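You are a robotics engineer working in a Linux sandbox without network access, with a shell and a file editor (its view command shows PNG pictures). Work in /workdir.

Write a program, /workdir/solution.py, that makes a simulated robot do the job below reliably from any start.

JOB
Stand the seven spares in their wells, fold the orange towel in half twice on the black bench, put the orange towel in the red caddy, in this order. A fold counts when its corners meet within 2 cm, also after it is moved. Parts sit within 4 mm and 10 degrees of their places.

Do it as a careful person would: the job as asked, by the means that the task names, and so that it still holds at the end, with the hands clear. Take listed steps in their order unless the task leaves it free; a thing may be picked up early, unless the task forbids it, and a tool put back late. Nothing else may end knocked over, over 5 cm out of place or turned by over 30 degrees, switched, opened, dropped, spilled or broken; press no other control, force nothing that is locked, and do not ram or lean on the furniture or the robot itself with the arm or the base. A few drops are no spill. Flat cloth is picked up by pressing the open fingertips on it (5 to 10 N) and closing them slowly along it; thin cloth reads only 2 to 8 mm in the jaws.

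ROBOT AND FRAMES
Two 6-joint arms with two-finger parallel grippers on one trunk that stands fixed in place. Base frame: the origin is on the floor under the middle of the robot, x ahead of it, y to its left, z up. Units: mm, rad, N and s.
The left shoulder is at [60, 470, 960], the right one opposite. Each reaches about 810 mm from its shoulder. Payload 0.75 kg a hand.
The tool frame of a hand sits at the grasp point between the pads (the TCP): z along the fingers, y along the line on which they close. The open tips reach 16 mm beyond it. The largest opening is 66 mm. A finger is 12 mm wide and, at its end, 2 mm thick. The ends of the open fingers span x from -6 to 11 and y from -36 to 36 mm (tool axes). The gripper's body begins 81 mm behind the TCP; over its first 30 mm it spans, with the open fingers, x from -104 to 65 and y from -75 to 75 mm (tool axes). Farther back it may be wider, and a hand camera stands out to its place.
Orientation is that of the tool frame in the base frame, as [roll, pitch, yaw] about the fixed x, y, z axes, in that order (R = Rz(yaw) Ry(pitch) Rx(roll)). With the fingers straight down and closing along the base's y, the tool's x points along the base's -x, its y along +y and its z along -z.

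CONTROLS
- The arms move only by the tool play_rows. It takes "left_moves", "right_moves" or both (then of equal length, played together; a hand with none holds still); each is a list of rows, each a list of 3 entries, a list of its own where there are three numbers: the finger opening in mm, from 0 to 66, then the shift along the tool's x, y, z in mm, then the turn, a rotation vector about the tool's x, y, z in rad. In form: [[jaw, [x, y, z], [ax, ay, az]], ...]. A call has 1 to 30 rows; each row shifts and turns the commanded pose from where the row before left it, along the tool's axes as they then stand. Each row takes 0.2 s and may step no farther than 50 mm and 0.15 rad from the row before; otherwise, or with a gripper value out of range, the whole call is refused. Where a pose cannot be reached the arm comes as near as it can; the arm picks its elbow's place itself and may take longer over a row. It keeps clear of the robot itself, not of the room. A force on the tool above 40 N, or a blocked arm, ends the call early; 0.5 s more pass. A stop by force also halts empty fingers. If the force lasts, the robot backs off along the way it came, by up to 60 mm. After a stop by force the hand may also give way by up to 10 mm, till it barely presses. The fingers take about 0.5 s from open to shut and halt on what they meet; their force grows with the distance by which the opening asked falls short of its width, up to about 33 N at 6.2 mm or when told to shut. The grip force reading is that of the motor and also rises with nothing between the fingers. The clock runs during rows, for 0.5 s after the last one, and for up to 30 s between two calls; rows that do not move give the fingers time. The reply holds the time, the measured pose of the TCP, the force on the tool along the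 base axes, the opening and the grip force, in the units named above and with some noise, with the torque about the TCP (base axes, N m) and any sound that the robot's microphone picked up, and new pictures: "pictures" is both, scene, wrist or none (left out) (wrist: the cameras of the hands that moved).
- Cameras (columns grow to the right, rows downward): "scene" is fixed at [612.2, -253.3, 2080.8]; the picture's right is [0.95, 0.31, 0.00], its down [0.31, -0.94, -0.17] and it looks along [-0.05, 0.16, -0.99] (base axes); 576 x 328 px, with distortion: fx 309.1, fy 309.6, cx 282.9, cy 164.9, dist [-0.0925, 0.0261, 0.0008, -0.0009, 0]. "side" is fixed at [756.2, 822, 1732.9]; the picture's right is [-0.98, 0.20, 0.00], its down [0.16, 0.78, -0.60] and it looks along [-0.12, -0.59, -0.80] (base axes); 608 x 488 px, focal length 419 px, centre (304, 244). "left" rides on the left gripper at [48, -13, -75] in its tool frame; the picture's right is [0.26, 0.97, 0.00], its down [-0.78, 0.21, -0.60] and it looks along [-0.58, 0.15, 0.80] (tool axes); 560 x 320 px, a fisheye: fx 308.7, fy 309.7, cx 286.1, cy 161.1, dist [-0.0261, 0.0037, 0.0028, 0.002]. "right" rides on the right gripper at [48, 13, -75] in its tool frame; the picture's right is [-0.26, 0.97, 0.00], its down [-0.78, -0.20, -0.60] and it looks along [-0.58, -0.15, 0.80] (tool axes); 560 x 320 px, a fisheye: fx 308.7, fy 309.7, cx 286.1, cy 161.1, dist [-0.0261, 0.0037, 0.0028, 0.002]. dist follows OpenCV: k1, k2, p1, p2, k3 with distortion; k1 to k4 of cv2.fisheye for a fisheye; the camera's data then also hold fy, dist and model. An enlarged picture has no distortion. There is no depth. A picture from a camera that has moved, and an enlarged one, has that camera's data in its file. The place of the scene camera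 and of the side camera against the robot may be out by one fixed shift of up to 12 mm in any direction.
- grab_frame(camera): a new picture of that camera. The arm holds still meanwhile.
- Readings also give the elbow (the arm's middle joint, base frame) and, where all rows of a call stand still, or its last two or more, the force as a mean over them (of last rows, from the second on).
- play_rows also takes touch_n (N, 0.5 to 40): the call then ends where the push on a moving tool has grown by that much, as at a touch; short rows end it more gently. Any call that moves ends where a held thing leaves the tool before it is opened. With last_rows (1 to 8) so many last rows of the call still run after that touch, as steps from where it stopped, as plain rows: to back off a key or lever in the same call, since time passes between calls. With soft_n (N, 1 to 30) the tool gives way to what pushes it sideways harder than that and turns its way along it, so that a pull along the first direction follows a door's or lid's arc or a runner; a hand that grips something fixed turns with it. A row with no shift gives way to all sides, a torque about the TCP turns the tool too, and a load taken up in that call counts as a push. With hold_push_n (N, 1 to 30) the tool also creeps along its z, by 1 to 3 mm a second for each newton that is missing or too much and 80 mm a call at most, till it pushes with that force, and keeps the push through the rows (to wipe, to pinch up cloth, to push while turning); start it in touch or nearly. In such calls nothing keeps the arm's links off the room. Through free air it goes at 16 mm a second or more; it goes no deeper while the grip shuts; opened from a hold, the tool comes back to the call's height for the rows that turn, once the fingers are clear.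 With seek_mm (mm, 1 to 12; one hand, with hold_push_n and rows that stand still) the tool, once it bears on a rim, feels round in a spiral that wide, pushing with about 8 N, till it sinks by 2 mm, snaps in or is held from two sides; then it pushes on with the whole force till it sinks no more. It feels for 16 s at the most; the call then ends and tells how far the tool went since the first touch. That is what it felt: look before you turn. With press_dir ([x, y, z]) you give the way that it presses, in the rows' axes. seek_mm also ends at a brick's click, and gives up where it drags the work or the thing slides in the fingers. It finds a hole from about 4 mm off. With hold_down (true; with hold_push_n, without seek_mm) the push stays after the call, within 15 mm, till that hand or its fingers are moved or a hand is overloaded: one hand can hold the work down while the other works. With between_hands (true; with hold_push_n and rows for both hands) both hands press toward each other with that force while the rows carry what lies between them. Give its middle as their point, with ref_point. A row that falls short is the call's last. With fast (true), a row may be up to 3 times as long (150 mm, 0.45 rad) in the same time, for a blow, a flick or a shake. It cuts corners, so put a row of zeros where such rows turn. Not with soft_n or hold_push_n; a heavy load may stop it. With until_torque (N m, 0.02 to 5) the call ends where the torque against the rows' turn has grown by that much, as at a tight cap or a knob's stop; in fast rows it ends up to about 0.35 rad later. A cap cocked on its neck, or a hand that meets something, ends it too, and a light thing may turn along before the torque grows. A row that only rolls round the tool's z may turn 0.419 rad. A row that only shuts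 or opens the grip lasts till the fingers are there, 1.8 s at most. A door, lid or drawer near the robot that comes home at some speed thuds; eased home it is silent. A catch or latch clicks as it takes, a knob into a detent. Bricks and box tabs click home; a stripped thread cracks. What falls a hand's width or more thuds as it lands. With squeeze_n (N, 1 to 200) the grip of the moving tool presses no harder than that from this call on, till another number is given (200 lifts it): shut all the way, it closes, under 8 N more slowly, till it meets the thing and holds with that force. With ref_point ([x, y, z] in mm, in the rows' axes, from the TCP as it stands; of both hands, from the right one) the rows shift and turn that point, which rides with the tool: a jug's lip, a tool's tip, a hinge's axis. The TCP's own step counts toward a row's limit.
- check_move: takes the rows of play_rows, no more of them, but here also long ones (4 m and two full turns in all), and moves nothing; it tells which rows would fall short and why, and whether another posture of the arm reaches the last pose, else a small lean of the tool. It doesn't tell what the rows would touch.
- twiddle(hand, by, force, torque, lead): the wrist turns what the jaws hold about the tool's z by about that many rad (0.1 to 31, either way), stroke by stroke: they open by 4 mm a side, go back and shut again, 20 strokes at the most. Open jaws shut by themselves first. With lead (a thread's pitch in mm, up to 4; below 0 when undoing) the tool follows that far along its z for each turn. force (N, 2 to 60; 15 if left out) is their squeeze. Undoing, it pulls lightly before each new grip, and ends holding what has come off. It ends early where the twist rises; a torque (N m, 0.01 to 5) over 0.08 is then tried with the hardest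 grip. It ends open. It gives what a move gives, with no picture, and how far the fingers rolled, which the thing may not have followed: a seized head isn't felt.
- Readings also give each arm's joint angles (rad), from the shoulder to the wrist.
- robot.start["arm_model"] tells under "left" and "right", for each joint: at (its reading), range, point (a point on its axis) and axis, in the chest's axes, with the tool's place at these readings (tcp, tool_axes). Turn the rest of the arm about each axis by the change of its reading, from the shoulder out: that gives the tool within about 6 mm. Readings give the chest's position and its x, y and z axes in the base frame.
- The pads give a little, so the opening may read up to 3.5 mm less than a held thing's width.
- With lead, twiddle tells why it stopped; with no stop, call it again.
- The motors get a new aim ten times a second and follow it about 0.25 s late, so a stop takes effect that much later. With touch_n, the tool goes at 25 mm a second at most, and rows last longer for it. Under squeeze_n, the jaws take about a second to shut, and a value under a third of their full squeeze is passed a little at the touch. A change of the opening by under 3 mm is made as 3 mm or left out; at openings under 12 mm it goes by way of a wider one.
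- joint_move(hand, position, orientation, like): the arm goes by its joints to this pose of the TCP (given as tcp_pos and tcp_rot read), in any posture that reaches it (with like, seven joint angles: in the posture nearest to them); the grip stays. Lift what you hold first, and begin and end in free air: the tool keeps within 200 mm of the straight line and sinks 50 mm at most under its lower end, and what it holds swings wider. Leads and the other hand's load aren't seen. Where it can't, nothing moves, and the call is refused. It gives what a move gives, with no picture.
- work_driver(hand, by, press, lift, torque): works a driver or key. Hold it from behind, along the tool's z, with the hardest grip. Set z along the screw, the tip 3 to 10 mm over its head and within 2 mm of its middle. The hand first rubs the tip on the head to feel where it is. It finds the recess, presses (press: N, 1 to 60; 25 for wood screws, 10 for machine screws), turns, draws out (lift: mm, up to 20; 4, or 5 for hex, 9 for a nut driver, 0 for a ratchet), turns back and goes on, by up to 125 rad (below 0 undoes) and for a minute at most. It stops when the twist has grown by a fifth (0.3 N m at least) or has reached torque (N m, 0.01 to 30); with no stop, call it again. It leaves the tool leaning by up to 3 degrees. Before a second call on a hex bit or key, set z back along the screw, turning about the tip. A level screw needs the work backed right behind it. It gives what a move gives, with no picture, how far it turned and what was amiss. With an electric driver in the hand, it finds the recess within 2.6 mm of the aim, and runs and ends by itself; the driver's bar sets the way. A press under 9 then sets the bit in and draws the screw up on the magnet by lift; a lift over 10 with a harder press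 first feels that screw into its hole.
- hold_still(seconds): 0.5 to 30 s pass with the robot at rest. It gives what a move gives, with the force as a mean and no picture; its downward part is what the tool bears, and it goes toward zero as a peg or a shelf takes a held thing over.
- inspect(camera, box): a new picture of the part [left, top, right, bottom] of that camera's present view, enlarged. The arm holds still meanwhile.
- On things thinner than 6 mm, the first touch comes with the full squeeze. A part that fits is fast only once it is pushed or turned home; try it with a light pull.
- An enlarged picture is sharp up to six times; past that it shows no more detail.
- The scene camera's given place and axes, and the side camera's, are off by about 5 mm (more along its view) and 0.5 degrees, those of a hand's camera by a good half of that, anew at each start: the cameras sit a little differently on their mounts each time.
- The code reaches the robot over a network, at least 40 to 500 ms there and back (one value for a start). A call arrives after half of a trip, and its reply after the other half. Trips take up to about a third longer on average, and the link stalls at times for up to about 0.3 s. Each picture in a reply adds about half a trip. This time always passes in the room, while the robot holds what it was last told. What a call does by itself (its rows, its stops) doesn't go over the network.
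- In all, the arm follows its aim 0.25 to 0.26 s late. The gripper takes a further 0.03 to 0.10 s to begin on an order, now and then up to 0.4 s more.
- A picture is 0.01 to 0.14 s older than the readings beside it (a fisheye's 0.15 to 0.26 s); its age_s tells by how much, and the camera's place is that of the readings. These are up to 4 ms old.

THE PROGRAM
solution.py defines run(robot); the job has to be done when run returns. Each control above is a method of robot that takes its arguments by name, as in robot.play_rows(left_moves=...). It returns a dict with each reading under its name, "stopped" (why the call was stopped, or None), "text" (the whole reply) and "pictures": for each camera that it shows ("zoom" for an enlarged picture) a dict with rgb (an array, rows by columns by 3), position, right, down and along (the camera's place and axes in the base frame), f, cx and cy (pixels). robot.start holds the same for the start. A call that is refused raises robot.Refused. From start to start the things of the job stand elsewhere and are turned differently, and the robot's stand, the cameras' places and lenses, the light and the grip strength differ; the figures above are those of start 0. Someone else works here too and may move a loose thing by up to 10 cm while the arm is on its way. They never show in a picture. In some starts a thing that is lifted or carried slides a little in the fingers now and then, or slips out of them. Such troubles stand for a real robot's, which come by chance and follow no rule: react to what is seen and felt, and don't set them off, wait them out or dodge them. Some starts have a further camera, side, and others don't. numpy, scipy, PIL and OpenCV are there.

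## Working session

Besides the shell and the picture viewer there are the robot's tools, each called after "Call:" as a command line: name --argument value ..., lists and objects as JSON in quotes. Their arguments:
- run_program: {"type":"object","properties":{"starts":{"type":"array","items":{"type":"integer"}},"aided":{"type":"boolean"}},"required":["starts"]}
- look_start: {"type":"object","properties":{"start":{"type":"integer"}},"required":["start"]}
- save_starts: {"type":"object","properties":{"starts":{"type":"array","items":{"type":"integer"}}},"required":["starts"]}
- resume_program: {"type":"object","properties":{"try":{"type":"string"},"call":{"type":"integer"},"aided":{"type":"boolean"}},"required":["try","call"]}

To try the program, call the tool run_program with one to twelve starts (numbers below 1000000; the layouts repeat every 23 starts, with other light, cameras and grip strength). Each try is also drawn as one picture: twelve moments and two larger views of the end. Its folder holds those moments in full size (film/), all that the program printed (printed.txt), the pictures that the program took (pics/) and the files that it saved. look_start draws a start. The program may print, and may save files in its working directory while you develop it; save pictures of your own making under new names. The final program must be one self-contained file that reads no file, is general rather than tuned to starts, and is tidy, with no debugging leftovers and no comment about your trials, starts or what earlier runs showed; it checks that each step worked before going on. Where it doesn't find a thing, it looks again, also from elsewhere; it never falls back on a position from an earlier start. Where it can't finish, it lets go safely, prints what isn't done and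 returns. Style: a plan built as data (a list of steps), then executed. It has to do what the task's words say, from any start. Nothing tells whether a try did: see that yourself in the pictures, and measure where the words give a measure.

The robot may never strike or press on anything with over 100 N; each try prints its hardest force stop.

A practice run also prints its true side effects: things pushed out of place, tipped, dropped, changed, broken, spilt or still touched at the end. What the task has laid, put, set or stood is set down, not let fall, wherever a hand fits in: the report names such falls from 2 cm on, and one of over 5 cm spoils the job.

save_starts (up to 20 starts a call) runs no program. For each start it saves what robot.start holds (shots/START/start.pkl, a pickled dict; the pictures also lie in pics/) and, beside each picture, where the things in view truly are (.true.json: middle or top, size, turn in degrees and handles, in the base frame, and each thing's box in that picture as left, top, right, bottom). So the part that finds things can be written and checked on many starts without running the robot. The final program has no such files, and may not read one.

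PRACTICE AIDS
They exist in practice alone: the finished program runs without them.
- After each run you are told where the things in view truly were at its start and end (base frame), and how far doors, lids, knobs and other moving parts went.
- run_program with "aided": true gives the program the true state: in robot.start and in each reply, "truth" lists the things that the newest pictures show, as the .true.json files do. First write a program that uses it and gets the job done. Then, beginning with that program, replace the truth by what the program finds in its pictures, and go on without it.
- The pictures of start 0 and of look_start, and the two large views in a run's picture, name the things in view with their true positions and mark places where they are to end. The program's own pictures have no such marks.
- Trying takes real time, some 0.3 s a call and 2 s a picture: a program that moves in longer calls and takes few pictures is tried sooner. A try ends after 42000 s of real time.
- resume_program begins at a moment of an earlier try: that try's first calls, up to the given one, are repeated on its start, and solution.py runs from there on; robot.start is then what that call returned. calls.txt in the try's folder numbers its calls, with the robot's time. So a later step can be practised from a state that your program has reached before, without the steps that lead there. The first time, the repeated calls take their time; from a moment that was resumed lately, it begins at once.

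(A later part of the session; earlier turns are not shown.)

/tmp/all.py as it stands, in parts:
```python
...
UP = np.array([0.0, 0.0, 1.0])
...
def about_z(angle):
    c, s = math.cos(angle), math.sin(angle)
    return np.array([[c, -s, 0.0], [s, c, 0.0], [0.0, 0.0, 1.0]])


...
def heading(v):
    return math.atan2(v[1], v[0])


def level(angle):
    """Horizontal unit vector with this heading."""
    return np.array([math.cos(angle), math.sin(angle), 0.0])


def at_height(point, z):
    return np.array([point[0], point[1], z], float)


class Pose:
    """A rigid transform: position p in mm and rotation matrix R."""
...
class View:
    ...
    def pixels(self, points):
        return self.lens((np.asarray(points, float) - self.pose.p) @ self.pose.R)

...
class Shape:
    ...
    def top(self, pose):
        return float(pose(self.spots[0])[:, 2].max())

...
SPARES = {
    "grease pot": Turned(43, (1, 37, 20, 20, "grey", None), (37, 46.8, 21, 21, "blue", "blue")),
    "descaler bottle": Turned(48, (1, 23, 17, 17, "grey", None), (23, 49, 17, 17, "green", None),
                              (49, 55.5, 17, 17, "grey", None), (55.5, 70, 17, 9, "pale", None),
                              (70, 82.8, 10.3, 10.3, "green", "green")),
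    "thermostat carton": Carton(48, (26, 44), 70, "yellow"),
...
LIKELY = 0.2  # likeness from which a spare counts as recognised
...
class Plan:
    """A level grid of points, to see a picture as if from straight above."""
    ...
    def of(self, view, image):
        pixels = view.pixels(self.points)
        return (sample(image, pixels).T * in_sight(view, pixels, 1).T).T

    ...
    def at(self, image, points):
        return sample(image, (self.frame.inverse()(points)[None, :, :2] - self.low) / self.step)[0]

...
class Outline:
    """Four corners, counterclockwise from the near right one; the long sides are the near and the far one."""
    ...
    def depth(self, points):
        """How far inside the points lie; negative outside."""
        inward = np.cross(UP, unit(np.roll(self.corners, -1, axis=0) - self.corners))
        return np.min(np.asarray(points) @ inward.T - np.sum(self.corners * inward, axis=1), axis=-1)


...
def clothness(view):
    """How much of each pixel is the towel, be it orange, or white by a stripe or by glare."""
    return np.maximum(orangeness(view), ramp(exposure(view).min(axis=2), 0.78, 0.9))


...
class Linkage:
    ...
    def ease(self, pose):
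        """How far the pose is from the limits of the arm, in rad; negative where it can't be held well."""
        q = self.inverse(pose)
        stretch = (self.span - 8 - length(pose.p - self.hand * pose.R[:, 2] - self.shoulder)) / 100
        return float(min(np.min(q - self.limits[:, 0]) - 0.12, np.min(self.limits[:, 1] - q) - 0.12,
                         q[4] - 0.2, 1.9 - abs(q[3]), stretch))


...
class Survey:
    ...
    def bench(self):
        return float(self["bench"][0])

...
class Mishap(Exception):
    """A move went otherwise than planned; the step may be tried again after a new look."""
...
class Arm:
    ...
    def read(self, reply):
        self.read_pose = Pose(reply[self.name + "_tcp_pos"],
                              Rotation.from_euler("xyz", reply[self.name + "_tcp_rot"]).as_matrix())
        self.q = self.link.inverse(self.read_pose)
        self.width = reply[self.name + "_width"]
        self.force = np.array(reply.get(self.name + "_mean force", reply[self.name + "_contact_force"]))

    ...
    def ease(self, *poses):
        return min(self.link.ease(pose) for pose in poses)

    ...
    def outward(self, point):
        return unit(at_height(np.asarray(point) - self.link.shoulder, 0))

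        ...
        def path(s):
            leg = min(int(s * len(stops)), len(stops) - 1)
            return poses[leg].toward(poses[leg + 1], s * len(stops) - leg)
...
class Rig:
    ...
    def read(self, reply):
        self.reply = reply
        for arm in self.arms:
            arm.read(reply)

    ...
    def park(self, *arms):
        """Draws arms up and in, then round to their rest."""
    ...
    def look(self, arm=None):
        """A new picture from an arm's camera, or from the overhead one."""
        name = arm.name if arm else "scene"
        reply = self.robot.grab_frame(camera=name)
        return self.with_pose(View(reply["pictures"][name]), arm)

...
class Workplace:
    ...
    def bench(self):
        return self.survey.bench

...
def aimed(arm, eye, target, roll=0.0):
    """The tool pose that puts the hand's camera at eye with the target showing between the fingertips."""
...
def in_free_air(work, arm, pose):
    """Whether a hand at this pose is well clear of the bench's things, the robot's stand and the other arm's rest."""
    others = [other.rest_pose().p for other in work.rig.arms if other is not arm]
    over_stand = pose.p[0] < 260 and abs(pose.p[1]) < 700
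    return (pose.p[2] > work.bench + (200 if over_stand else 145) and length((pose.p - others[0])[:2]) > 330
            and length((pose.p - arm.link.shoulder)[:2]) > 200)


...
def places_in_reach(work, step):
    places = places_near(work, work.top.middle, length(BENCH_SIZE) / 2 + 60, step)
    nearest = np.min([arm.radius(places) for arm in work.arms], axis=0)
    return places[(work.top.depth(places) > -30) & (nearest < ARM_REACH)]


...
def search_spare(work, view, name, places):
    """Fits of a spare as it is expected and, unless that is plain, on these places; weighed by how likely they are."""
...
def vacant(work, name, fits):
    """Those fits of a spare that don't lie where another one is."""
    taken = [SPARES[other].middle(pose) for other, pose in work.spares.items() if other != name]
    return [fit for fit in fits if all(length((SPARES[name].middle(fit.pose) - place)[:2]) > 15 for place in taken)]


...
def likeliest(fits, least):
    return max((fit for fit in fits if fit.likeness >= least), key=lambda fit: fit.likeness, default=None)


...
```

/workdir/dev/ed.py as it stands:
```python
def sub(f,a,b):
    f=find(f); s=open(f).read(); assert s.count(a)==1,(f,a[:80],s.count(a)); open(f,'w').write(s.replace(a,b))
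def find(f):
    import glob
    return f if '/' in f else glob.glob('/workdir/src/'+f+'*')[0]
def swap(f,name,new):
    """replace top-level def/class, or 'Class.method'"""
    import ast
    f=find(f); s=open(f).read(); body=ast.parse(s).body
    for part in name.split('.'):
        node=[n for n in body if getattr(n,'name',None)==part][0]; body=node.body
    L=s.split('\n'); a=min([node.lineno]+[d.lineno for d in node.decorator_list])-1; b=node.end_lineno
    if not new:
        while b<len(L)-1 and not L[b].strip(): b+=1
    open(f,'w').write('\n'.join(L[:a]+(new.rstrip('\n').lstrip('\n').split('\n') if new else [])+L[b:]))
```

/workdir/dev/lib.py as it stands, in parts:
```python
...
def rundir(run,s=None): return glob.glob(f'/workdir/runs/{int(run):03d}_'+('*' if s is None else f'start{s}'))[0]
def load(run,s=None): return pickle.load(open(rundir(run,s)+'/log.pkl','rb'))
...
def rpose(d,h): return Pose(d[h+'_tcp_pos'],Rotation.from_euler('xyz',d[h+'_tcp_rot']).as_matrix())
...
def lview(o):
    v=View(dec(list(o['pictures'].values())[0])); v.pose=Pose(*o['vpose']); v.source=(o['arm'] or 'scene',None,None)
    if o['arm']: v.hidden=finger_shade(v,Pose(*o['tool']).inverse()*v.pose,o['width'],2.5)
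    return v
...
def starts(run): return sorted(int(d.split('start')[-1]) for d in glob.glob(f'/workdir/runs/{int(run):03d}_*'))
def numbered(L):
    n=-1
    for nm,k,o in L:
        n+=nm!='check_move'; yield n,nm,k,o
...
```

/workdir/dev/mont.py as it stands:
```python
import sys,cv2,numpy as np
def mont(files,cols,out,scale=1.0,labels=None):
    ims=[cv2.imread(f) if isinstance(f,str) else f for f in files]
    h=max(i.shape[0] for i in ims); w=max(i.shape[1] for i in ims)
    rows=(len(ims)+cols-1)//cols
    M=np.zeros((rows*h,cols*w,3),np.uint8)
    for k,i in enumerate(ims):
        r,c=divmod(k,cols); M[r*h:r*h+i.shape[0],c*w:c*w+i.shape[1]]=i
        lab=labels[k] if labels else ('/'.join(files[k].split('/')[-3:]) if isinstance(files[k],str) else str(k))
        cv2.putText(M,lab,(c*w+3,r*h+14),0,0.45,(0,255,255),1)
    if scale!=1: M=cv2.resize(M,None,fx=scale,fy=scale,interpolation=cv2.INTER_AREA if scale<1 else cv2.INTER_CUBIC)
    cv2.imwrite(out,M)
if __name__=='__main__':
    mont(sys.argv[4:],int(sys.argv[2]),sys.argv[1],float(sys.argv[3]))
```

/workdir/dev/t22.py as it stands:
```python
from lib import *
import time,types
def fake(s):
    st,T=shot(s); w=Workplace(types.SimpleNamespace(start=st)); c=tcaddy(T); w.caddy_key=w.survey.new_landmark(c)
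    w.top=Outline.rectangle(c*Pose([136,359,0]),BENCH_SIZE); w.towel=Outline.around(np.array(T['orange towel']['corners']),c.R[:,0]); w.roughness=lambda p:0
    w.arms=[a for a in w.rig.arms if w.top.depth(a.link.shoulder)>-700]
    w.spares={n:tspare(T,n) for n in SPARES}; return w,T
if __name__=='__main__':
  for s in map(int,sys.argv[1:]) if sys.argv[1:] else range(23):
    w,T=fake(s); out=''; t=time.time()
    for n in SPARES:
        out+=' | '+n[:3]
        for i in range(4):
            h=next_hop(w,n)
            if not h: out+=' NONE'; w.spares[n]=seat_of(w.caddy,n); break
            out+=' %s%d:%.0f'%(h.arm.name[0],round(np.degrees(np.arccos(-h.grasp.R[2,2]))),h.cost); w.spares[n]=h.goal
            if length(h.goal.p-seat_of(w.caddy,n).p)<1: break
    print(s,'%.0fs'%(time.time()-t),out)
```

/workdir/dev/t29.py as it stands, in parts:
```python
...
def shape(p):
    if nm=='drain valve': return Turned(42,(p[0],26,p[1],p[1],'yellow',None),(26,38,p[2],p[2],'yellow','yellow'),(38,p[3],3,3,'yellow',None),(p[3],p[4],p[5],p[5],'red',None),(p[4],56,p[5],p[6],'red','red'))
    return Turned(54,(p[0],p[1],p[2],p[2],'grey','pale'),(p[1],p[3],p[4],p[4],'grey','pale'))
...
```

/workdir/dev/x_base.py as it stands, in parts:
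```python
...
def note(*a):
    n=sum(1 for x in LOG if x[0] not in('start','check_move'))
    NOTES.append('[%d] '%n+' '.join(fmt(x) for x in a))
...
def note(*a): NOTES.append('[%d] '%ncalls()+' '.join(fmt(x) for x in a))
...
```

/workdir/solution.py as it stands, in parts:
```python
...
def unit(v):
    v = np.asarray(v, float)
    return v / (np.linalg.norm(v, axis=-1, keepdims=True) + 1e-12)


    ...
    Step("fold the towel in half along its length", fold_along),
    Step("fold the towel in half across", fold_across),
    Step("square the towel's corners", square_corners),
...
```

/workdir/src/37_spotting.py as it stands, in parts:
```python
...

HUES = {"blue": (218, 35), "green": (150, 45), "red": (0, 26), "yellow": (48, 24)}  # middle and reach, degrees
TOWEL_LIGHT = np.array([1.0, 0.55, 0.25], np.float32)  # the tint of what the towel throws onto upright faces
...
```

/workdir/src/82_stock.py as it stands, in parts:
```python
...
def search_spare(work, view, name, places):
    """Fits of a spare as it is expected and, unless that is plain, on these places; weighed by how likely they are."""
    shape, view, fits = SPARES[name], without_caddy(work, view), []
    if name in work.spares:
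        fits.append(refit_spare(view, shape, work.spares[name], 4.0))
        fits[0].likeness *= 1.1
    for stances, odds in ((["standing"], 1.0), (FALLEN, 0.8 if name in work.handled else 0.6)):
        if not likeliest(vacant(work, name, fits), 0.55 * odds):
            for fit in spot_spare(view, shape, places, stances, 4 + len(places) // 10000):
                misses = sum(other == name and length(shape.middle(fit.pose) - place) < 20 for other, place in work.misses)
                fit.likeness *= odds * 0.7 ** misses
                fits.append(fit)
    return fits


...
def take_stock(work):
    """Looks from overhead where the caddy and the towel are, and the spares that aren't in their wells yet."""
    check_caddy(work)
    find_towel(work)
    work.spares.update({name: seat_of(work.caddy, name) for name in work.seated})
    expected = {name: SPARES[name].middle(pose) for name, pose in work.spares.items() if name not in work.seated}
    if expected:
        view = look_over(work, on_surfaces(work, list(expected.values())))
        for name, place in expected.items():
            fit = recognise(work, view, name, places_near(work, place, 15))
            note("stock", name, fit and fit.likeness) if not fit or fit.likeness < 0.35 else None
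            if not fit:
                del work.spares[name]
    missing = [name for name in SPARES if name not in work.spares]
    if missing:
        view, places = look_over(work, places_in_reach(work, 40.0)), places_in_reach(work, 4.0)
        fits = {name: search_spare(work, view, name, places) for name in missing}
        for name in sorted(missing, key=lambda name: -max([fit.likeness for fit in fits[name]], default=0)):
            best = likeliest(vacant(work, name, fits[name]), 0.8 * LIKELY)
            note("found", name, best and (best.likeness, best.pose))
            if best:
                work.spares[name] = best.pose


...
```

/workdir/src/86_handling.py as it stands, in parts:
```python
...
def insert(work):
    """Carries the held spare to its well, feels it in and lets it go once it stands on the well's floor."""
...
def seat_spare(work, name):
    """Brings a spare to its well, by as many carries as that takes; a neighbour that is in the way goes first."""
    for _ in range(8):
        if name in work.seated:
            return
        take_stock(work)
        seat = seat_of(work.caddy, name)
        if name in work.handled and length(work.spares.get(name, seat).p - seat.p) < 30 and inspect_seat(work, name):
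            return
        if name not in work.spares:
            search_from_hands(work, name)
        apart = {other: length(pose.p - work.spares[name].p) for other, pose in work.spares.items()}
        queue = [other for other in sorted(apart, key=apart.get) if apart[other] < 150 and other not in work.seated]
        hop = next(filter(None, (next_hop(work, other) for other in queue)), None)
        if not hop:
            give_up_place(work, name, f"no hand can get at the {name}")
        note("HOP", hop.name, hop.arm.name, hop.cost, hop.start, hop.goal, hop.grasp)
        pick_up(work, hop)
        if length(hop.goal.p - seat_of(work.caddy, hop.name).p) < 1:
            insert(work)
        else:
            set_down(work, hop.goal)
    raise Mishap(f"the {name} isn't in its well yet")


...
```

View /workdir/view/a.png

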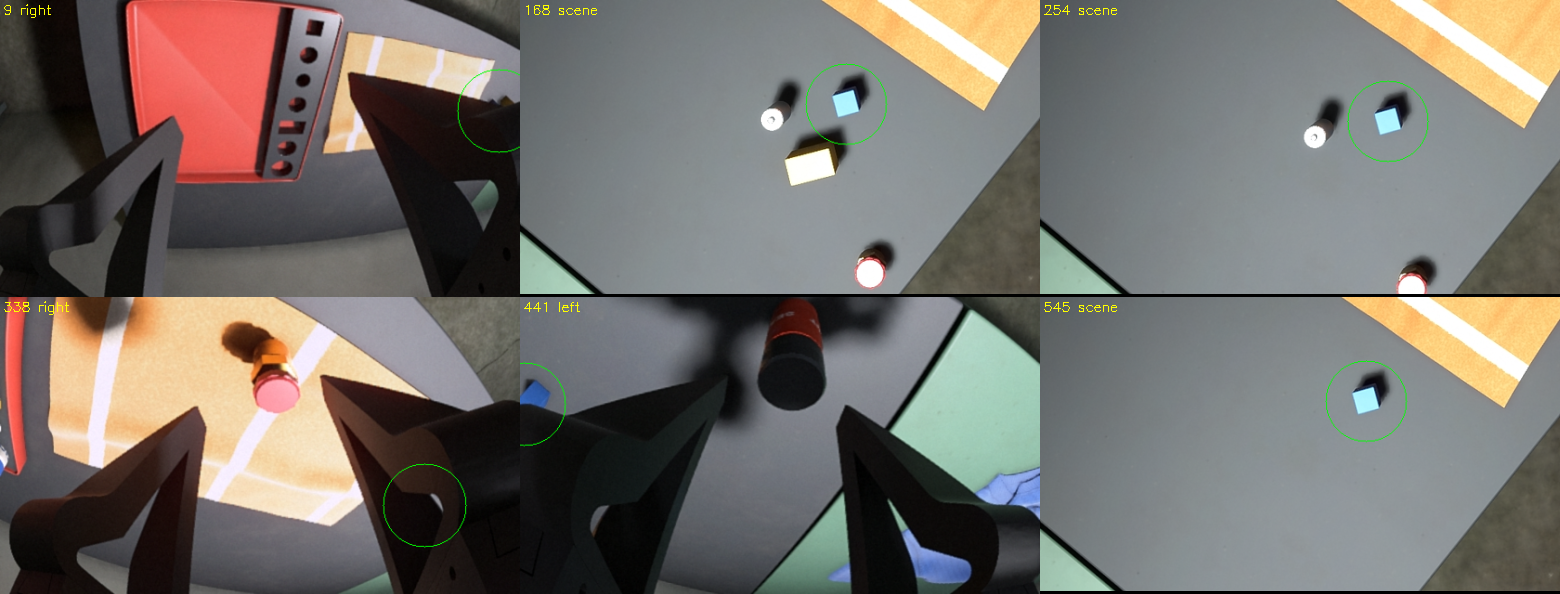

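```bash
cd /workdir/dev && grep -l "mosaics" *.py | xargs ls -t | head -3; f=$(grep -l "mosaics" t*.py | xargs ls -t | head -1); cat $f; sed -n '/^def mosaics/,/^def disc/p' lib.py; python3 - <<'E'
import glob,re,collections,numpy as np
S=collections.defaultdict(list);F=collections.defaultdict(list)
for d in glob.glob('/workdir/runs/04[6-9]*')+glob.glob('/workdir/runs/06[04]*'):
    t=open(d+'/notes.txt').read()
    for m in re.finditer(r'sight ([a-z ]+) \((0\.\d+)',t): S[m[1]].append(float(m[2]))
    for m in list(re.finditer(r'found ([a-z ]+) \((0\.\d+)',t))[:7]: F[m[1]].append(float(m[2]))
for k in S: print(k,len(S[k]),np.percentile(S[k],[0,3,10,50]).round(2),'| found',np.sort(F[k])[:6],np.median(F[k]))
E
```

```text
t30.py
t28.py
t26.py
"""true vs best false likeness, overhead full mosaics and hand views"""
from lib import *
from t22 import fake
import time
out=[]
def judge(F,sh,t):
    e=[length((sh.middle(f.pose)-t['centre'])[:2])<16 for f in F]; st=[abs(np.degrees(np.arccos(f.pose.R[2,2]))-t['tilt'])<25 for f in F]
    ok=[f.likeness for f,a,b in zip(F,e,st) if a and b]; ws=[f.likeness for f,a,b in zip(F,e,st) if a and not b]; bad=[f for f,a in zip(F,e) if not a]
    return max(ok,default=0),max(ws,default=0),bad[0] if bad else None
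run=int(sys.argv[2])
for s in starts(run)[int(sys.argv[1])::2]:
    L=load(run,s); w,T0=fake(s%23); M=[m for m in mosaics(L) if len(m[1])>10]; seen=set()
    for n,grp,T in M:
        todo=[nm for nm in SPARES if (nm,*T[TN[nm]]['centre']) not in seen and T[TN[nm]]['centre'][1]>-150]
        if not todo: continue
        v=stitched([lview(o) for o in grp]); w.survey['bench'][0]=grp[0]['bench']; P=places_in_reach(w,4.)
        for nm in todo:
            seen.add((nm,*T[TN[nm]]['centre'])); t0=time.time(); st=stance_of(T[TN[nm]]) or 'standing'
            a,b,c=judge(spot_spare(v,SPARES[nm],P,[st],6),SPARES[nm],T[TN[nm]]); out.append(('scene',nm,s,n,a,b,c.likeness if c else 0,c and crop(v,c.pose(SPARES[nm].creases[0]),im=draw(v,c.pose(SPARES[nm].edges(c.pose.inverse()(v.pose.p))[0]))),time.time()-t0))
    for n,_,k,o in numbered(L):
        if o.get('what')=='sight' and TN[o['name']] in otruth(o):
            nm=o['name']; t=otruth(o)[TN[nm]]; v=lview(o); t0=time.time()
            if not v.holds(v.pixels(t['centre']),20): continue
            a,b,c=judge(spot_spare(v,SPARES[nm],places_near(w,np.array(t['centre']),40),['standing']+FALLEN),SPARES[nm],t); out.append(('hand',nm,s,n,a,b,c.likeness if c else 0,c and crop(v,c.pose(SPARES[nm].creases[0]),im=draw(v,c.pose(SPARES[nm].edges(c.pose.inverse()(v.pose.p))[0]))),time.time()-t0))
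pickle.dump(out,open(f'/tmp/ev{sys.argv[1]}.pkl','wb'))
def mosaics(L):
    grp=[]
    for n,nm,k,o in numbered(L+[('end',{},{})]):
        if nm=='inspect' and k['camera']=='scene' and o.get('what') in(None,'tile') and o.get('bench'): grp.append(o)
        elif grp:
            T={}
            for g in grp: T.update(otruth(g))
            yield n-1,grp,T; grp=[]
def disc(c,r,step):Traceback (most recent call last):
  File "<stdin>", line 4, in <module>
FileNotFoundError: [Errno 2] No such file or directory: '/workdir/runs/046_start127/notes.txt'
```

```bash
cd /workdir/dev && cat > ev.sh <<'E'
#!/bin/bash
for r in "$@"; do for i in 0 1; do (OMP_NUM_THREADS=1 python3 t30.py $i $r; mv /tmp/ev$i.pkl /tmp/ev_${r}_$i.pkl) & done; wait; done
python3 - "$@" <<'E2'
from lib import *
O=[o for r in sys.argv[1:] for i in (0,1) for o in pickle.load(open(f'/tmp/ev_{r}_{i}.pkl','rb'))]
for cam in('scene','hand'):
    for nm in SPARES:
        X=[o for o in O if o[:2]==(cam,nm)]; a=np.array([o[4] for o in X]); c=np.array([o[6] for o in X])
        print(cam,nm[:8],len(X),'true',np.percentile(a,[0,10,50]).round(2),'false',np.percentile(c,[50,90,100]).round(2),[(o[2],o[3],round(o[4],2),round(o[6],2)) for o in sorted(X,key=lambda o:o[4]-o[6]) if o[4]<max(1.15*o[6],.22)][:4])
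E2
E
chmod +x ev.sh; sed -i 's/"blue": (218, 35)/"blue": (208, 48)/' ../src/37_spotting.py; time ./ev.sh 64 60 2>&1 | sed 's/np.float64//g'
```

```text
scene grease p 14 true [0.28 0.36 0.41] false [0.14 0.17 0.18] []
scene descaler 14 true [0.33 0.34 0.45] false [0.12 0.15 0.15] []
scene thermost 15 true [0.31 0.39 0.58] false [0.26 0.43 0.44] [(47, 198, 0.35, 0.43)]
scene drain va 15 true [0.   0.23 0.38] false [0.18 0.29 0.33] [(47, 327, 0, 0.25), (146, 53, 0.34, 0.33), (47, 198, 0.2, 0.18)]
scene anode ro 14 true [0.51 0.52 0.64] false [0.26 0.35 0.43] []
scene sealant  14 true [0.35 0.53 0.61] false [0.23 0.3  0.42] []
scene lamp car 14 true [0.38 0.44 0.56] false [0.33 0.36 0.36] []
hand grease p 88 true [0.   0.39 0.57] false [0.15 0.19 0.26] [(122, 139, 0, 0.18)]
hand descaler 92 true [0.   0.25 0.43] false [0.1  0.15 0.2 ] [(138, 179, 0, 0.11), (47, 147, 0.19, 0.14), (133, 141, 0.17, 0.1), (47, 144, 0.2, 0.1)]
hand thermost 92 true [0.18 0.39 0.56] false [0.28 0.39 0.55] [(133, 199, 0.37, 0.39), (131, 185, 0.29, 0.27), (141, 193, 0.3, 0.28), (138, 274, 0.18, 0.07)]
hand drain va 95 true [0.17 0.25 0.43] false [0.11 0.16 0.28] [(127, 265, 0.21, 0.15), (127, 263, 0.2, 0.12), (47, 356, 0.17, 0.07), (122, 328, 0.21, 0.11)]
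hand anode ro 92 true [0.   0.28 0.44] false [0.24 0.34 0.39] [(125, 309, 0, 0.29), (141, 298, 0, 0.22), (147, 344, 0, 0.2), (47, 409, 0, 0.18)]
hand sealant  94 true [0.   0.42 0.53] false [0.13 0.17 0.22] [(146, 401, 0, 0.13), (121, 432, 0, 0.1)]
hand lamp car 109 true [0.   0.36 0.56] false [0.23 0.33 0.59] [(122, 612, 0, 0.5), (5, 630, 0, 0.33), (5, 571, 0, 0.27), (5, 598, 0, 0.26)]
real	3m48.843s
user	7m0.455s
sys	0m3.543s
```

```bash
cd /workdir && python3 - <<'E'
import sys; sys.path.insert(0,'dev')
from ed import *
sub('82','''                fit.likeness *= odds * 0.7 ** misses
''','''                strayed = name not in work.handled and work.towel.depth(fit.pose.p) > -10
                fit.likeness *= odds * 0.7 ** (misses + strayed)
''')
sub('82','''            best = likeliest(vacant(work, name, fits[name]), 0.8 * LIKELY)
''','''            misses = sum(other == name for other, _ in work.misses)
            best = likeliest(vacant(work, name, fits[name]), LIKELY * min(0.8 + 0.3 * misses, 1.8))
''')
swap('82','search_from_hands','''
def sweep_views(work):
    """Pictures of the bench from the hands' cameras, one after another, each with the point that it looks at."""
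    for arm in work.arms:
        work.rig.park(*[other for other in work.rig.arms if other is not arm])
        middle = heading(work.top.middle - arm.link.shoulder)
        for swing, radius in itertools.product(np.arange(-1.2, 1.3, 0.4), (380, 640)):
            target = at_height(arm.link.shoulder + radius * level(middle + swing), work.bench)
            pose = aimed(arm, target + 340 * UP - 130 * arm.outward(target), target)
            if work.top.depth(target) > -60 and arm.ease(pose) > 0 and in_free_air(work, arm, pose):
                work.rig.swing(arm, pose, rest=2)
                yield work.rig.look(arm), target


def search_from_hands(work, name):
    """Looks for a spare with the hands' cameras, from several places over the bench."""
    places, fits = places_in_reach(work, 4.0), []
    for view, target in sweep_views(work):
        fits += vacant(work, name, search_spare(work, view, name, places[np.linalg.norm(places - target, axis=1) < 220]))
        if likeliest(fits, 2.2 * LIKELY):
            break
    best, work.misses = likeliest(fits, LIKELY), work.misses[-1:]
    note("sweep", name, best and (best.likeness, best.pose))
    if not best:
        work.misses.clear()
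        raise Mishap(f"the {name} was not found")
    work.spares[name] = best.pose
''')
E
sed -n '/STEP stand the thermo/,/STEP stand the drain/p' runs/064_start47/notes.txt | grep -E "found|stock|sight|MISHAP" | tr -s ' ' | cut -c1-100 | head -14; grep "found therm" runs/064_start47/notes.txt | head -2| tr -s ' '; grep -B4 -A2 "caddy isn't" runs/064_start138/notes.txt | tr -s ' ' | cut -c1-110;  sed -n '/STEP fold the towel in half along/,$p' runs/064_start141/notes.txt | grep -vE "CHECK|STEP" | cut -d' ' -f2- | uniq | tr -s ' ' | cut -c1-110 | grep -vE "^(scoop|enter|true in)" | head -44
```

```text
[181] sight thermostat carton None
[181] MISHAP stand the thermostat carton in its well the thermostat carton isn't where it was seen
[198] found thermostat carton (0.40 [534.7 71.3 746.8][0.4 2.1 9.1])
[200] sight thermostat carton None
[200] MISHAP stand the thermostat carton in its well the thermostat carton isn't where it was seen
[217] found thermostat carton (0.39 [537.9 50.5 746.8][-0. 2.2 8.7])
[219] sight thermostat carton None
[219] MISHAP stand the thermostat carton in its well the thermostat carton isn't where it was seen
[236] found thermostat carton (0.35 [425.3 335.1 742.8][ 0.2 -0.6 73. ])
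[238] sight thermostat carton (0.72 1.00 [ 4.2 -0.3 -1.9 -0.9 -0.4 4. ])
[241] sight thermostat carton (0.66 1.00 [ 0.5 0.5 -0.6 0.2 -0.2 -0.1])
[256] sight thermostat carton (0.62 1.00 [-2.8 0.4 0.6 -0.2 -0.1 -1.1])
[262] stock drain valve 0.31
[264] sight thermostat carton (0.57 1.00 [ 1.4 1. 1.6 -0.1 0. -0.6])
[47] found thermostat carton (0.44 [545.8 -1.6 746.8][0.2 2.1 8.5])
[198] found thermostat carton (0.40 [534.7 71.3 746.8][0.4 2.1 9.1])
[476] well 0.34 0.23 1.09 [ 0.2 -1. 0.1]
[477] steer 29.00 [-0.6 0.4 29.3 0.1 0.3 -0.1] [0.8 0.2 0.9]
[478] hold 0 0.56 1.00 [-0. -0. 0. 0.1 -0.1 -0. ]
[478] well 0.20 0.26 0.98 [ 0.2 -1.2 -0.2]
[478] MISHAP stand the sealant stick in its well the caddy isn't where it was seen
[482] hold 0 0.55 1.00 [-0.1 0.1 -0.1 0. -0.2 -0. ]
[483] steer 6 [-3.1 -1.9 3.9 -0.3 0.6 0. ] [-0.9 -1.2 0.7]
towel [ 353. -165.3 606.8 -134.6 552. 265.3 315.8 235.7] 403.04 [255.6 238. ] 0.00
TRUE ((358 -165 1) (608 -132 3) (555 262 1) (313 231 1)) 0.98 gaps (252 244 398 399 470 468)
end left [311.3 233.6 553.3 263.6] [-4.5 -2.1 1.3 -1.6]
wrinkle shift -1.26
end right [ 352.2 -164.8 607.1 -132.2] [-0.8 0.4 0.3 2.4]
wrinkle shift 1.86
pressed ([-3.4 2.9 2.9] [0.2 0.6 2.3])
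pinched (([-4.8 1.6 3. ] 4.20) ([-1.2 -3.3 1.8] 4.40))
up 4.00 4.20
towel [ 328.8 -155.4 461.1 -158.3 475. 241.4 345.9 246.7] 401.14 [132.3 129.2] 0.00
TRUE ((340 -155 6) (343 -154 1) (371 243 1) (353 244 4)) 0.53 gaps (3 18 398 399 399 398)
towel [ 329. -155.3 461.1 -158.3 474.9 241.4 345.8 246.6] 401.10 [132.1 129.2] 0.00
TRUE ((340 -155 6) (343 -154 1) (371 243 1) (353 244 4)) 0.53 gaps (3 18 398 399 399 398)
end left [350.7 244.4 483.7 238.2] [ 4.9 -2.2 8.8 -3.2]
dragged 1.84
clamped [-1.9 3.4 -4.1] 4.60
end scene [326.1 26. 453.6 7.1] [ -9.5 6.2 -14.2 -9.8]
laid 29.01 36.12 [5.7 3.2 4.7] 4.80
towel [325.3 15.8 457.9 13.8 481.6 206.8 349. 220.6] 200.32 [131.9 133.3] 0.00
TRUE ((331 28 6) (334 24 1) (340 32 19) (333 15 13)) 0.27 gaps (5 18 10 13 10 9)
towel [325.2 15.7 457.9 13.8 481.6 206.8 349.1 220.6] 200.33 [132. 133.2] 0.00
TRUE ((331 28 6) (334 24 1) (340 32 19) (333 15 13)) 0.27 gaps (5 18 10 13 10 9)
stagger 17.50 9.83
end right [326.9 21.4 454.7 9.8] [ 1.6 5.7 -2.2 9.8]
squared 13 [ 1.1 -2.9 -2.2]
towel [324.3 23.4 457.6 10.8 481.8 207. 349.8 221.5] 198.71 [133.8 132.8] 0.00
TRUE ((330 30 6) (334 28 1) (339 35 27) (333 19 12)) 0.27 gaps (4 17 9 11 10 9)
stagger 13.00 3.89
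towel [324.4 23.3 457.7 10.9 481.8 207. 349.8 221.5] 198.67 [133.8 132.7] 0.00
TRUE ((330 30 6) (334 28 1) (339 35 27) (333 19 12)) 0.27 gaps (4 17 9 11 10 9)
end right [325.2 28.3 454.2 8.6] [ 0.8 5. -3.5 -2.4]
dragged 3
clamped [ 0.4 0.1 -1.8] 9.20
towel [ 534.5 -442.6 527.8 -322.6 326.8 -336.2 349. -463. ] 194.04 [120.1 128.3] 3608.00
TRUE ((345 -334 10) (343 -336 5) (348 -344 24) (332 -340 18)) 0.27 gaps (3 16 9 14 10 12)
MISHAP put the towel in the caddy the towel doesn't lie folded in the caddy
towel [ 534.9 -442.1 527.2 -322.7 326.9 -336.2 349. -463.2] 193.84 [119.6 128.5] 3552.00
TRUE ((345 -334 10) (343 -336 5) (348 -344 24) (332 -340 18)) 0.27 gaps (3 16 9 14 10 12)
UNFINISHED the towel isn't folded
```

```bash
cd /workdir/dev && cat > t62.py <<'E'
from lib import *
num=lambda s:[float(x) for x in re.findall(r'-?\d+\.?\d*',s)]
rows=[]
for d in sorted(sum([glob.glob('/workdir/runs/%03d_*'%int(r)) for r in sys.argv[1:]],[])):
    if not os.path.exists(d+'/notes.txt'): continue
    S=open(d+'/notes.txt').read().split('STEP ')
    def step(k): return next((s for s in S if s.startswith(k)),'')
    def tr(s):
        T=[l for l in s.split('\n') if ' TRUE ' in l]; return [np.reshape(num(l.split('TRUE')[1])[:12],(4,3)) for l in T]
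    s=step('fold the towel in half along'); T=tr(s)
    if len(T)<2 or 'pinched' not in s: continue
    c=T[-1]; al=unit(at_height(c[2]-c[1],0)); ac=np.cross(al,UP); o=T[0]; a0=np.cross(unit(at_height(o[2]+o[3]-o[0]-o[1],0)),UP)
    e=[(np.reshape(num(re.findall('end %s (.*)'%h,s)[-1])[:4],(2,2)).mean(0)-o[i].mean(0)[:2])@a0[:2] for h,i in(('left',[2,3]),('right',[0,1]))]
    w=[float(x) for x in re.findall(r'wrinkle shift (\S+)',s)[-2:]]; p=num(re.findall('pinched (.*)',s)[0]); q=num(re.findall('pressed (.*)',s)[0])
    r=[-(c[3]-c[2])@ac,e[0],w[0],q[1],p[1],-(c[0]-c[1])@ac,e[1],w[1],-q[4],-p[5],(c[3]-c[2])@al,(c[0]-c[1])@al]; rows.append(r)
    out=''
    T=tr(step('fold the towel in half across'))
    if len(T)>1: out+=str([(int((T[-1][i]-T[-1][1])@ac),int((T[-1][i]-T[-1][1])@al)) for i in(0,3,2)]).replace(' ','')
    T=tr(step('put the towel'))
    if len(T)>1: out+=str([(int(-(T[-1][i]-T[-1][1])[1]),int((T[-1][i]-T[-1][1])[0])) for i in(0,3,2)]).replace(' ','')
    print(d[15:17],d.split('start')[1].ljust(3),'L%3.0f|%2.0f %2.0f %2.0f %2.0f R%3.0f|%2.0f %2.0f %2.0f %2.0f al %2.0f %2.0f'%tuple(r),out)
R=np.array(rows); print(R.mean(0).round(1),R.std(0).round(1))
print('along on skew',np.polyfit(R[:,0]-R[:,5],R[:,10:].mean(1),1).round(2))
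for k in(0,5): A=np.column_stack([R[:,k+1:k+5],np.ones(len(R))]); b=np.linalg.lstsq(A,R[:,k],rcond=None)[0]; print(b.round(1),(A@b-R[:,k]).std().round(1))
E
python3 t62.py 60 61 62 64; grep -h "^FOLD_SKEW" ../runs/06[0124]_start127/solution.py | cut -c1-45
```

```text
60 121 L  5| 6 -1  1  5 R  1| 6  1  0  4 al  1 -2 [(-4,3),(-9,-8),(-8,6)]
60 122 L  3| 6 -1  0  2 R  5| 5  2 -0  3 al -0 -1 [(-7,2),(-14,-4),(-12,8)][(-1,2),(-5,-9),(-7,4)]
60 125 L  4| 3 -1 -1  3 R  1| 2  2  1  6 al -1 -1 [(-2,2),(-1,-8),(-2,7)][(-1,3),(4,-5),(1,8)]
60 127 L  2| 3  1 -1  2 R  7| 1  2  0  1 al  5 -1 [(-7,5),(-18,-9),(-15,7)][(-8,-8),(-11,-14),(-14,-12)]
60 129 L  2| 7 -1 -0  4 R  3| 5  2 -0  9 al -2 -4 [(-3,-1),(-10,-6),(-5,0)]
60 131 L 10|-6 -1  2  3 R  4|-5  2  0  6 al  0  1 [(-4,3),(-8,-7),(-5,9)][(-1,-4),(7,-7),(-3,-7)]
60 133 L  4| 3 -2 -0  6 R  2| 6  3  2  6 al -0 -1 [(-2,2),(-6,-9),(-7,7)][(-6,-3),(-6,-7),(-16,-5)]
60 5   L  3| 2 -1  0  2 R  5| 2  1  1  2 al  1 -1 [(-7,4),(-18,-2),(-15,12)]
60 50  L  3| 0 -1 -0  3 R  8| 3  2  1  6 al  2 -2 [(-8,4),(-8,-11),(-10,7)][(-2,1),(4,-16),(-6,1)]
61 127 L  3| 4 -0 -2  1 R  4| 1  1  1  3 al -1 -3 [(-5,1),(-2,-12),(-7,3)][(0,1),(5,-11),(-2,5)]
62 127 L  9| 3 -0  1  4 R  1| 1  1 -0  2 al  0 -3 [(-1,0),(-2,-20),(-3,-3)][(-2,3),(0,-17),(0,-5)]
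64 127 L 10| 4 -1 -0  2 R  2| 2  2  0  3 al -1 -2 [(-3,0),(-6,-13),(-2,4)][(-3,1),(-4,-13),(-2,5)]
64 131 L  4|-6 -1 -2  1 R  4|-5  3  1  4 al -0  1 [(-4,1),(-1,0),(0,7)][(-1,1),(2,-3),(4,6)]
64 140 L  3|-8 -1  1  6 R  1|-5  2 -1  5 al -1 -2 [(-2,0),(-7,0),(-2,8)][(-2,-2),(-7,-5),(-3,1)]
64 141 L 18|-1 -1  3  2 R  3|-3  2 -1  3 al -0 -1 [(-3,3),(0,-9),(5,8)][(-2,2),(4,-11),(8,5)]
64 146 L  4|-4 -1 -3  3 R  1|-2  3 -0  7 al  1 -1 [(-3,2),(-2,-7),(-2,8)][(1,0),(0,-9),(-6,6)]
64 147 L  8| 0 -0  1  2 R  4|-1  2  2 10 al  1 -1 [(-5,2),(-4,-7),(-5,4)][(6,-1),(6,-6),(6,3)]
64 149 L  5| 7 -1  1  2 R  3| 6  2 -0  4 al  2 -1 [(-3,3),(-7,-9),(-5,8)][(0,-1),(4,-11),(1,4)]
64 47  L  8| 2 -1  1  3 R  2|-1  0  1  2 al  1 -3 [(-4,4),(-8,-9),(-8,7)][(-3,0),(0,-13),(-5,3)]
64 5   L  6| 3 -1  0  0 R  3| 2  0  0  3 al -0 -1 [(-2,0),(12,-1),(9,9)][(0,-1),(18,-4),(5,4)]
[ 5.7  1.5 -0.9  0.1  2.8  3.2  1.   1.8  0.4  4.4  0.3 -1.5] [3.8 4.2 0.5 1.4 1.5 2.  3.5 0.7 0.8 2.3 1.5 1.1]
along on skew [-0.06 -0.45]
[-0.2 -0.7  1.9 -0.9  7.8] 2.5
[ 0.1  0.9  1.  -0.3  2.3] 1.7
FOLD_SKEW = {"left": 0.5, "right": -3.0}  # d
FOLD_SKEW = {"left": 0.5, "right": -3.0}  # d
FOLD_SKEW = {"left": 0.5, "right": -3.0}  # d
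```

```bash
cd /workdir/dev && grep -H dragged ../runs/064_*/notes.txt | sed 's/.*start//;s/.notes.txt:.*dragged//' | tr '\n' ';'; cat > t63.py <<'E'
"""last towel pictures of a batch"""
from lib import *
ims=[];lab=[]
for s in starts(sys.argv[1]):
    L=load(sys.argv[1],s); O=[o for _,_,o in L if o.get('what')=='towel']; o=O[-1]; v=lview(o); c=np.array(o['corners']); O=Outline(c)
    pl=Plan(Pose(O.middle+10*UP,about_z(heading(O.along))),(130,95),.85)
    ims.append(pl.of(v,v.rgb)[::-1,:,::-1].astype(np.uint8)); lab.append(str(s))
mont(ims,5,'/workdir/view/a.png',labels=lab)
E
python3 t63.py 64
```

```text
127 3;127 3;131 2.75;131 1.24;140 2.10;140 3;141 1.84;141 3;146 3;146 3;147 2.89;147 -10.00;149 0.85;149 3;47 -0.08;47 2.90;5 -2.85;5 -8.00;
```

View /workdir/view/a.png

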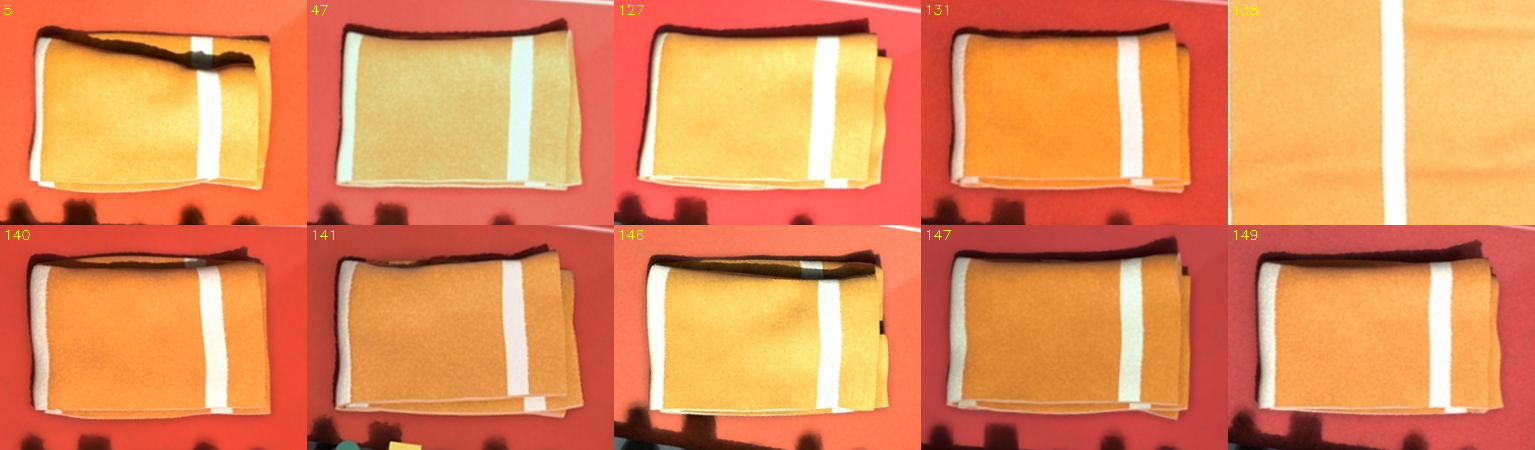

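```bash
cd /workdir/dev && sed -n '/STEP fold the towel in half across/,/STEP square/p' ../runs/064_start5/notes.txt | grep -E "end|scoop|enter|drag|clamp|laid" | tr -s ' '; cat > t64.py <<'E'
from lib import *
ims=[];lab=[]
def add(im,l): f=min(400/im.shape[1],260/im.shape[0]); ims.append(cv2.resize(np.ascontiguousarray(im),None,fx=f,fy=f,interpolation=cv2.INTER_AREA)); lab.append(l)
for s in (5,146,131):
    L=load(64,s); N=open(rundir(64,s)+'/notes.txt').read(); d=[int(x) for x in re.findall(r'\[(\d+)\] dragged',N)]
    t=[n for n,_,_,o in numbered(L) if o.get('what')=='towel' and n>d[0]][0]
    e=[n for n,_,_,o in numbered(L) if o.get('what')=='end' and n<d[0]][-1]
    for n,nm,k,o in numbered(L):
        if n in d+[t,e] and o['pictures']: add(lview(o).rgb[...,::-1],f'{s} {n}')
for r,s in((64,141),(62,127)):
    o=[o for _,_,o in load(r,s) if o.get('what')=='towel'][-1]; v=lview(o); im=v.rgb[...,::-1].copy()
    cv2.polylines(im,[v.pixels(o['corners']).astype(np.int32)],True,(255,0,0),1); add(im,str(s)); add(np.dstack([(clothness(v)*255).astype(np.uint8)]*3),'cloth')
mont(ims,4,'/workdir/view/a.png',labels=lab)
E
python3 t64.py
```

```text
[583] end left [357.1 223.7 485.2 212. ] [ 4.8 -1.4 4.6 -3.7]
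[587] scoop down [ 0.2 0.1 -5.8]
[588] entered [ 1.3 1.8 -2.5]
[589] scoop in [-3.1 2. 0.4]
[590] dragged -2.85
[591] clamped [-4.1 2.9 -7.2] 4.80
[593] end scene [321. 29.7 446.8 2.2] [-13.4 10.2 -22.3 -13. ]
[595] laid 30.21 38.29 [ 3.1 -1.4 4.4] 4.80Traceback (most recent call last):
  File "/workdir/dev/t64.py", line 11, in <module>
    o=[o for _,_,o in load(r,s) if o.get('what')=='towel'][-1]; v=lview(o); im=v.rgb[...,::-1].copy()
      ~~~~~~~~~~~~~~~~~~~~~~~~~~~~~~~~~~~~~~~~~~~~~~~~~~~~^^^^
IndexError: list index out of range
```

View /workdir/view/a.png

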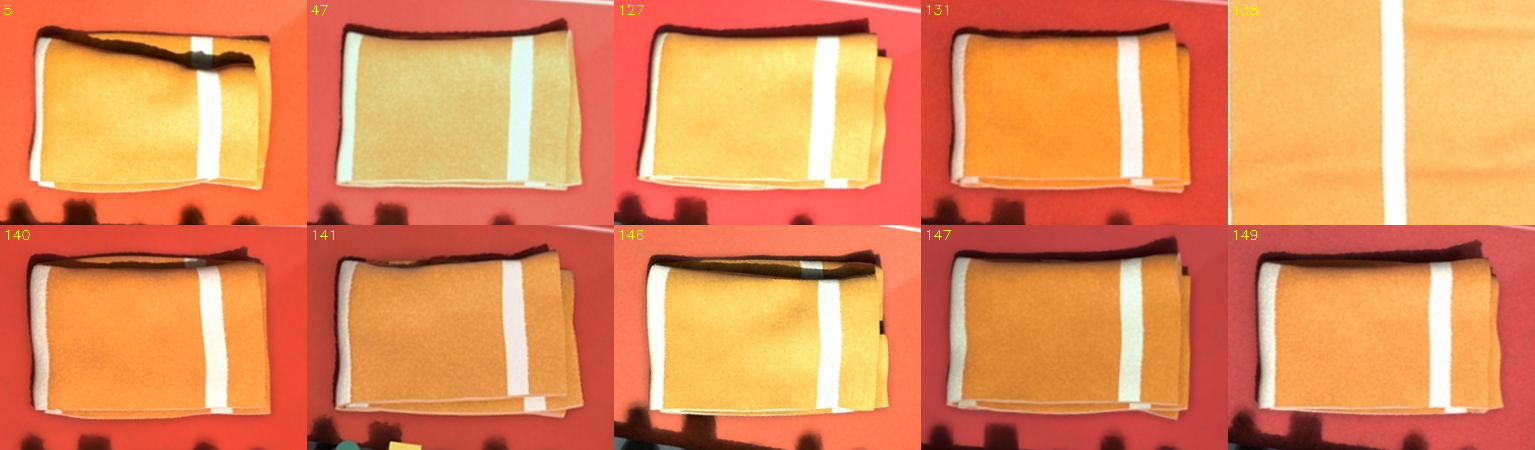

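```bash
cd /workdir/dev && sed -i "s/in load(r,s) if o.get('what')=='towel'/in load(r,s) if np.shape(o.get('corners'))==(4,3)/" t64.py && python3 t64.py
```

```text
(no output)
```

View /workdir/view/a.png

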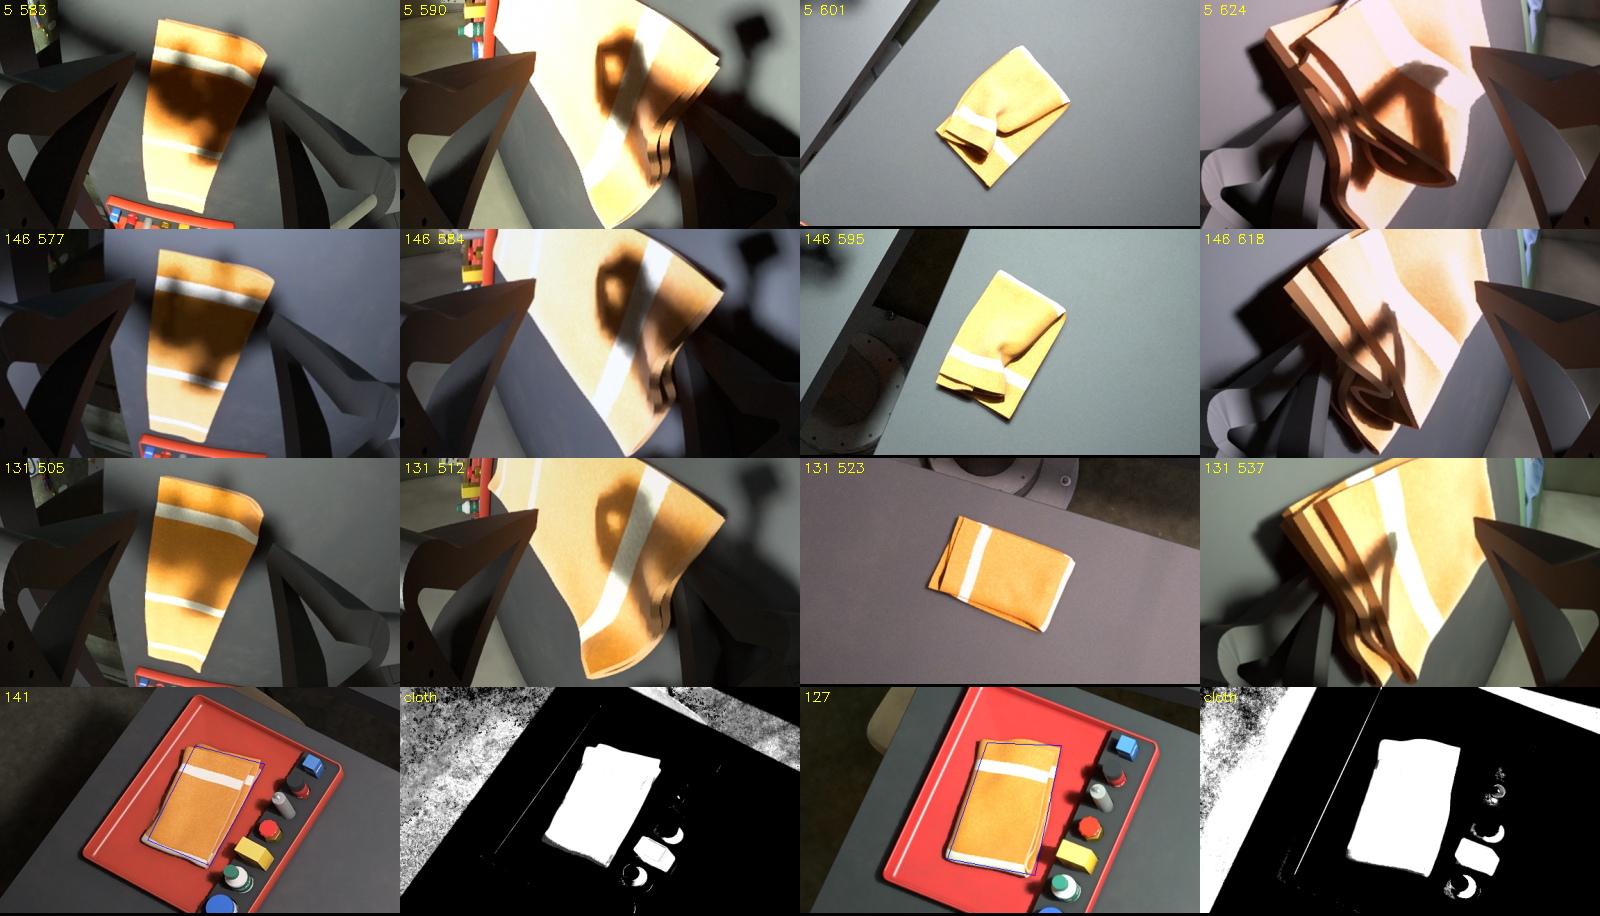

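```bash
cd /workdir/dev && cat > t65.py <<'E'
"""fold-2 results of batches"""
from lib import *
ims=[];lab=[]
for r in sys.argv[1:]:
  for s in starts(r):
    try: N=open(rundir(r,s)+'/notes.txt').read()
    except: continue
    m=re.search(r'\[(\d+)\] laid',N); b=re.search(r'RESUMED \S+ (\d+)',N)
    if not m: continue
    d=int(m[1])-(int(b[1]) if b else 0); L=list(numbered(load(r,s)))
    o=[o for n,_,_,o in L if n>d and np.shape(o.get('corners'))==(4,3)][0]; v=lview(o); O=Outline(o['corners'])
    z=rpose([o for n,_,_,o in L if n==d-1][0],'left').R[:,2]
    pl=Plan(Pose(O.middle+10*UP,about_z(heading(O.along))),(120,85),1.25)
    ims.append(pl.of(v,v.rgb)[::-1,:,::-1].astype(np.uint8)); lab.append('%s/%s p%.1f r%.1f'%(r,s,np.arcsin(z@O.across),np.arcsin(z@O.along)))
mont(ims,8,'/workdir/view/a.png',labels=lab)
E
python3 t65.py 46 60 61 62 64
```

```text
(no output)
```

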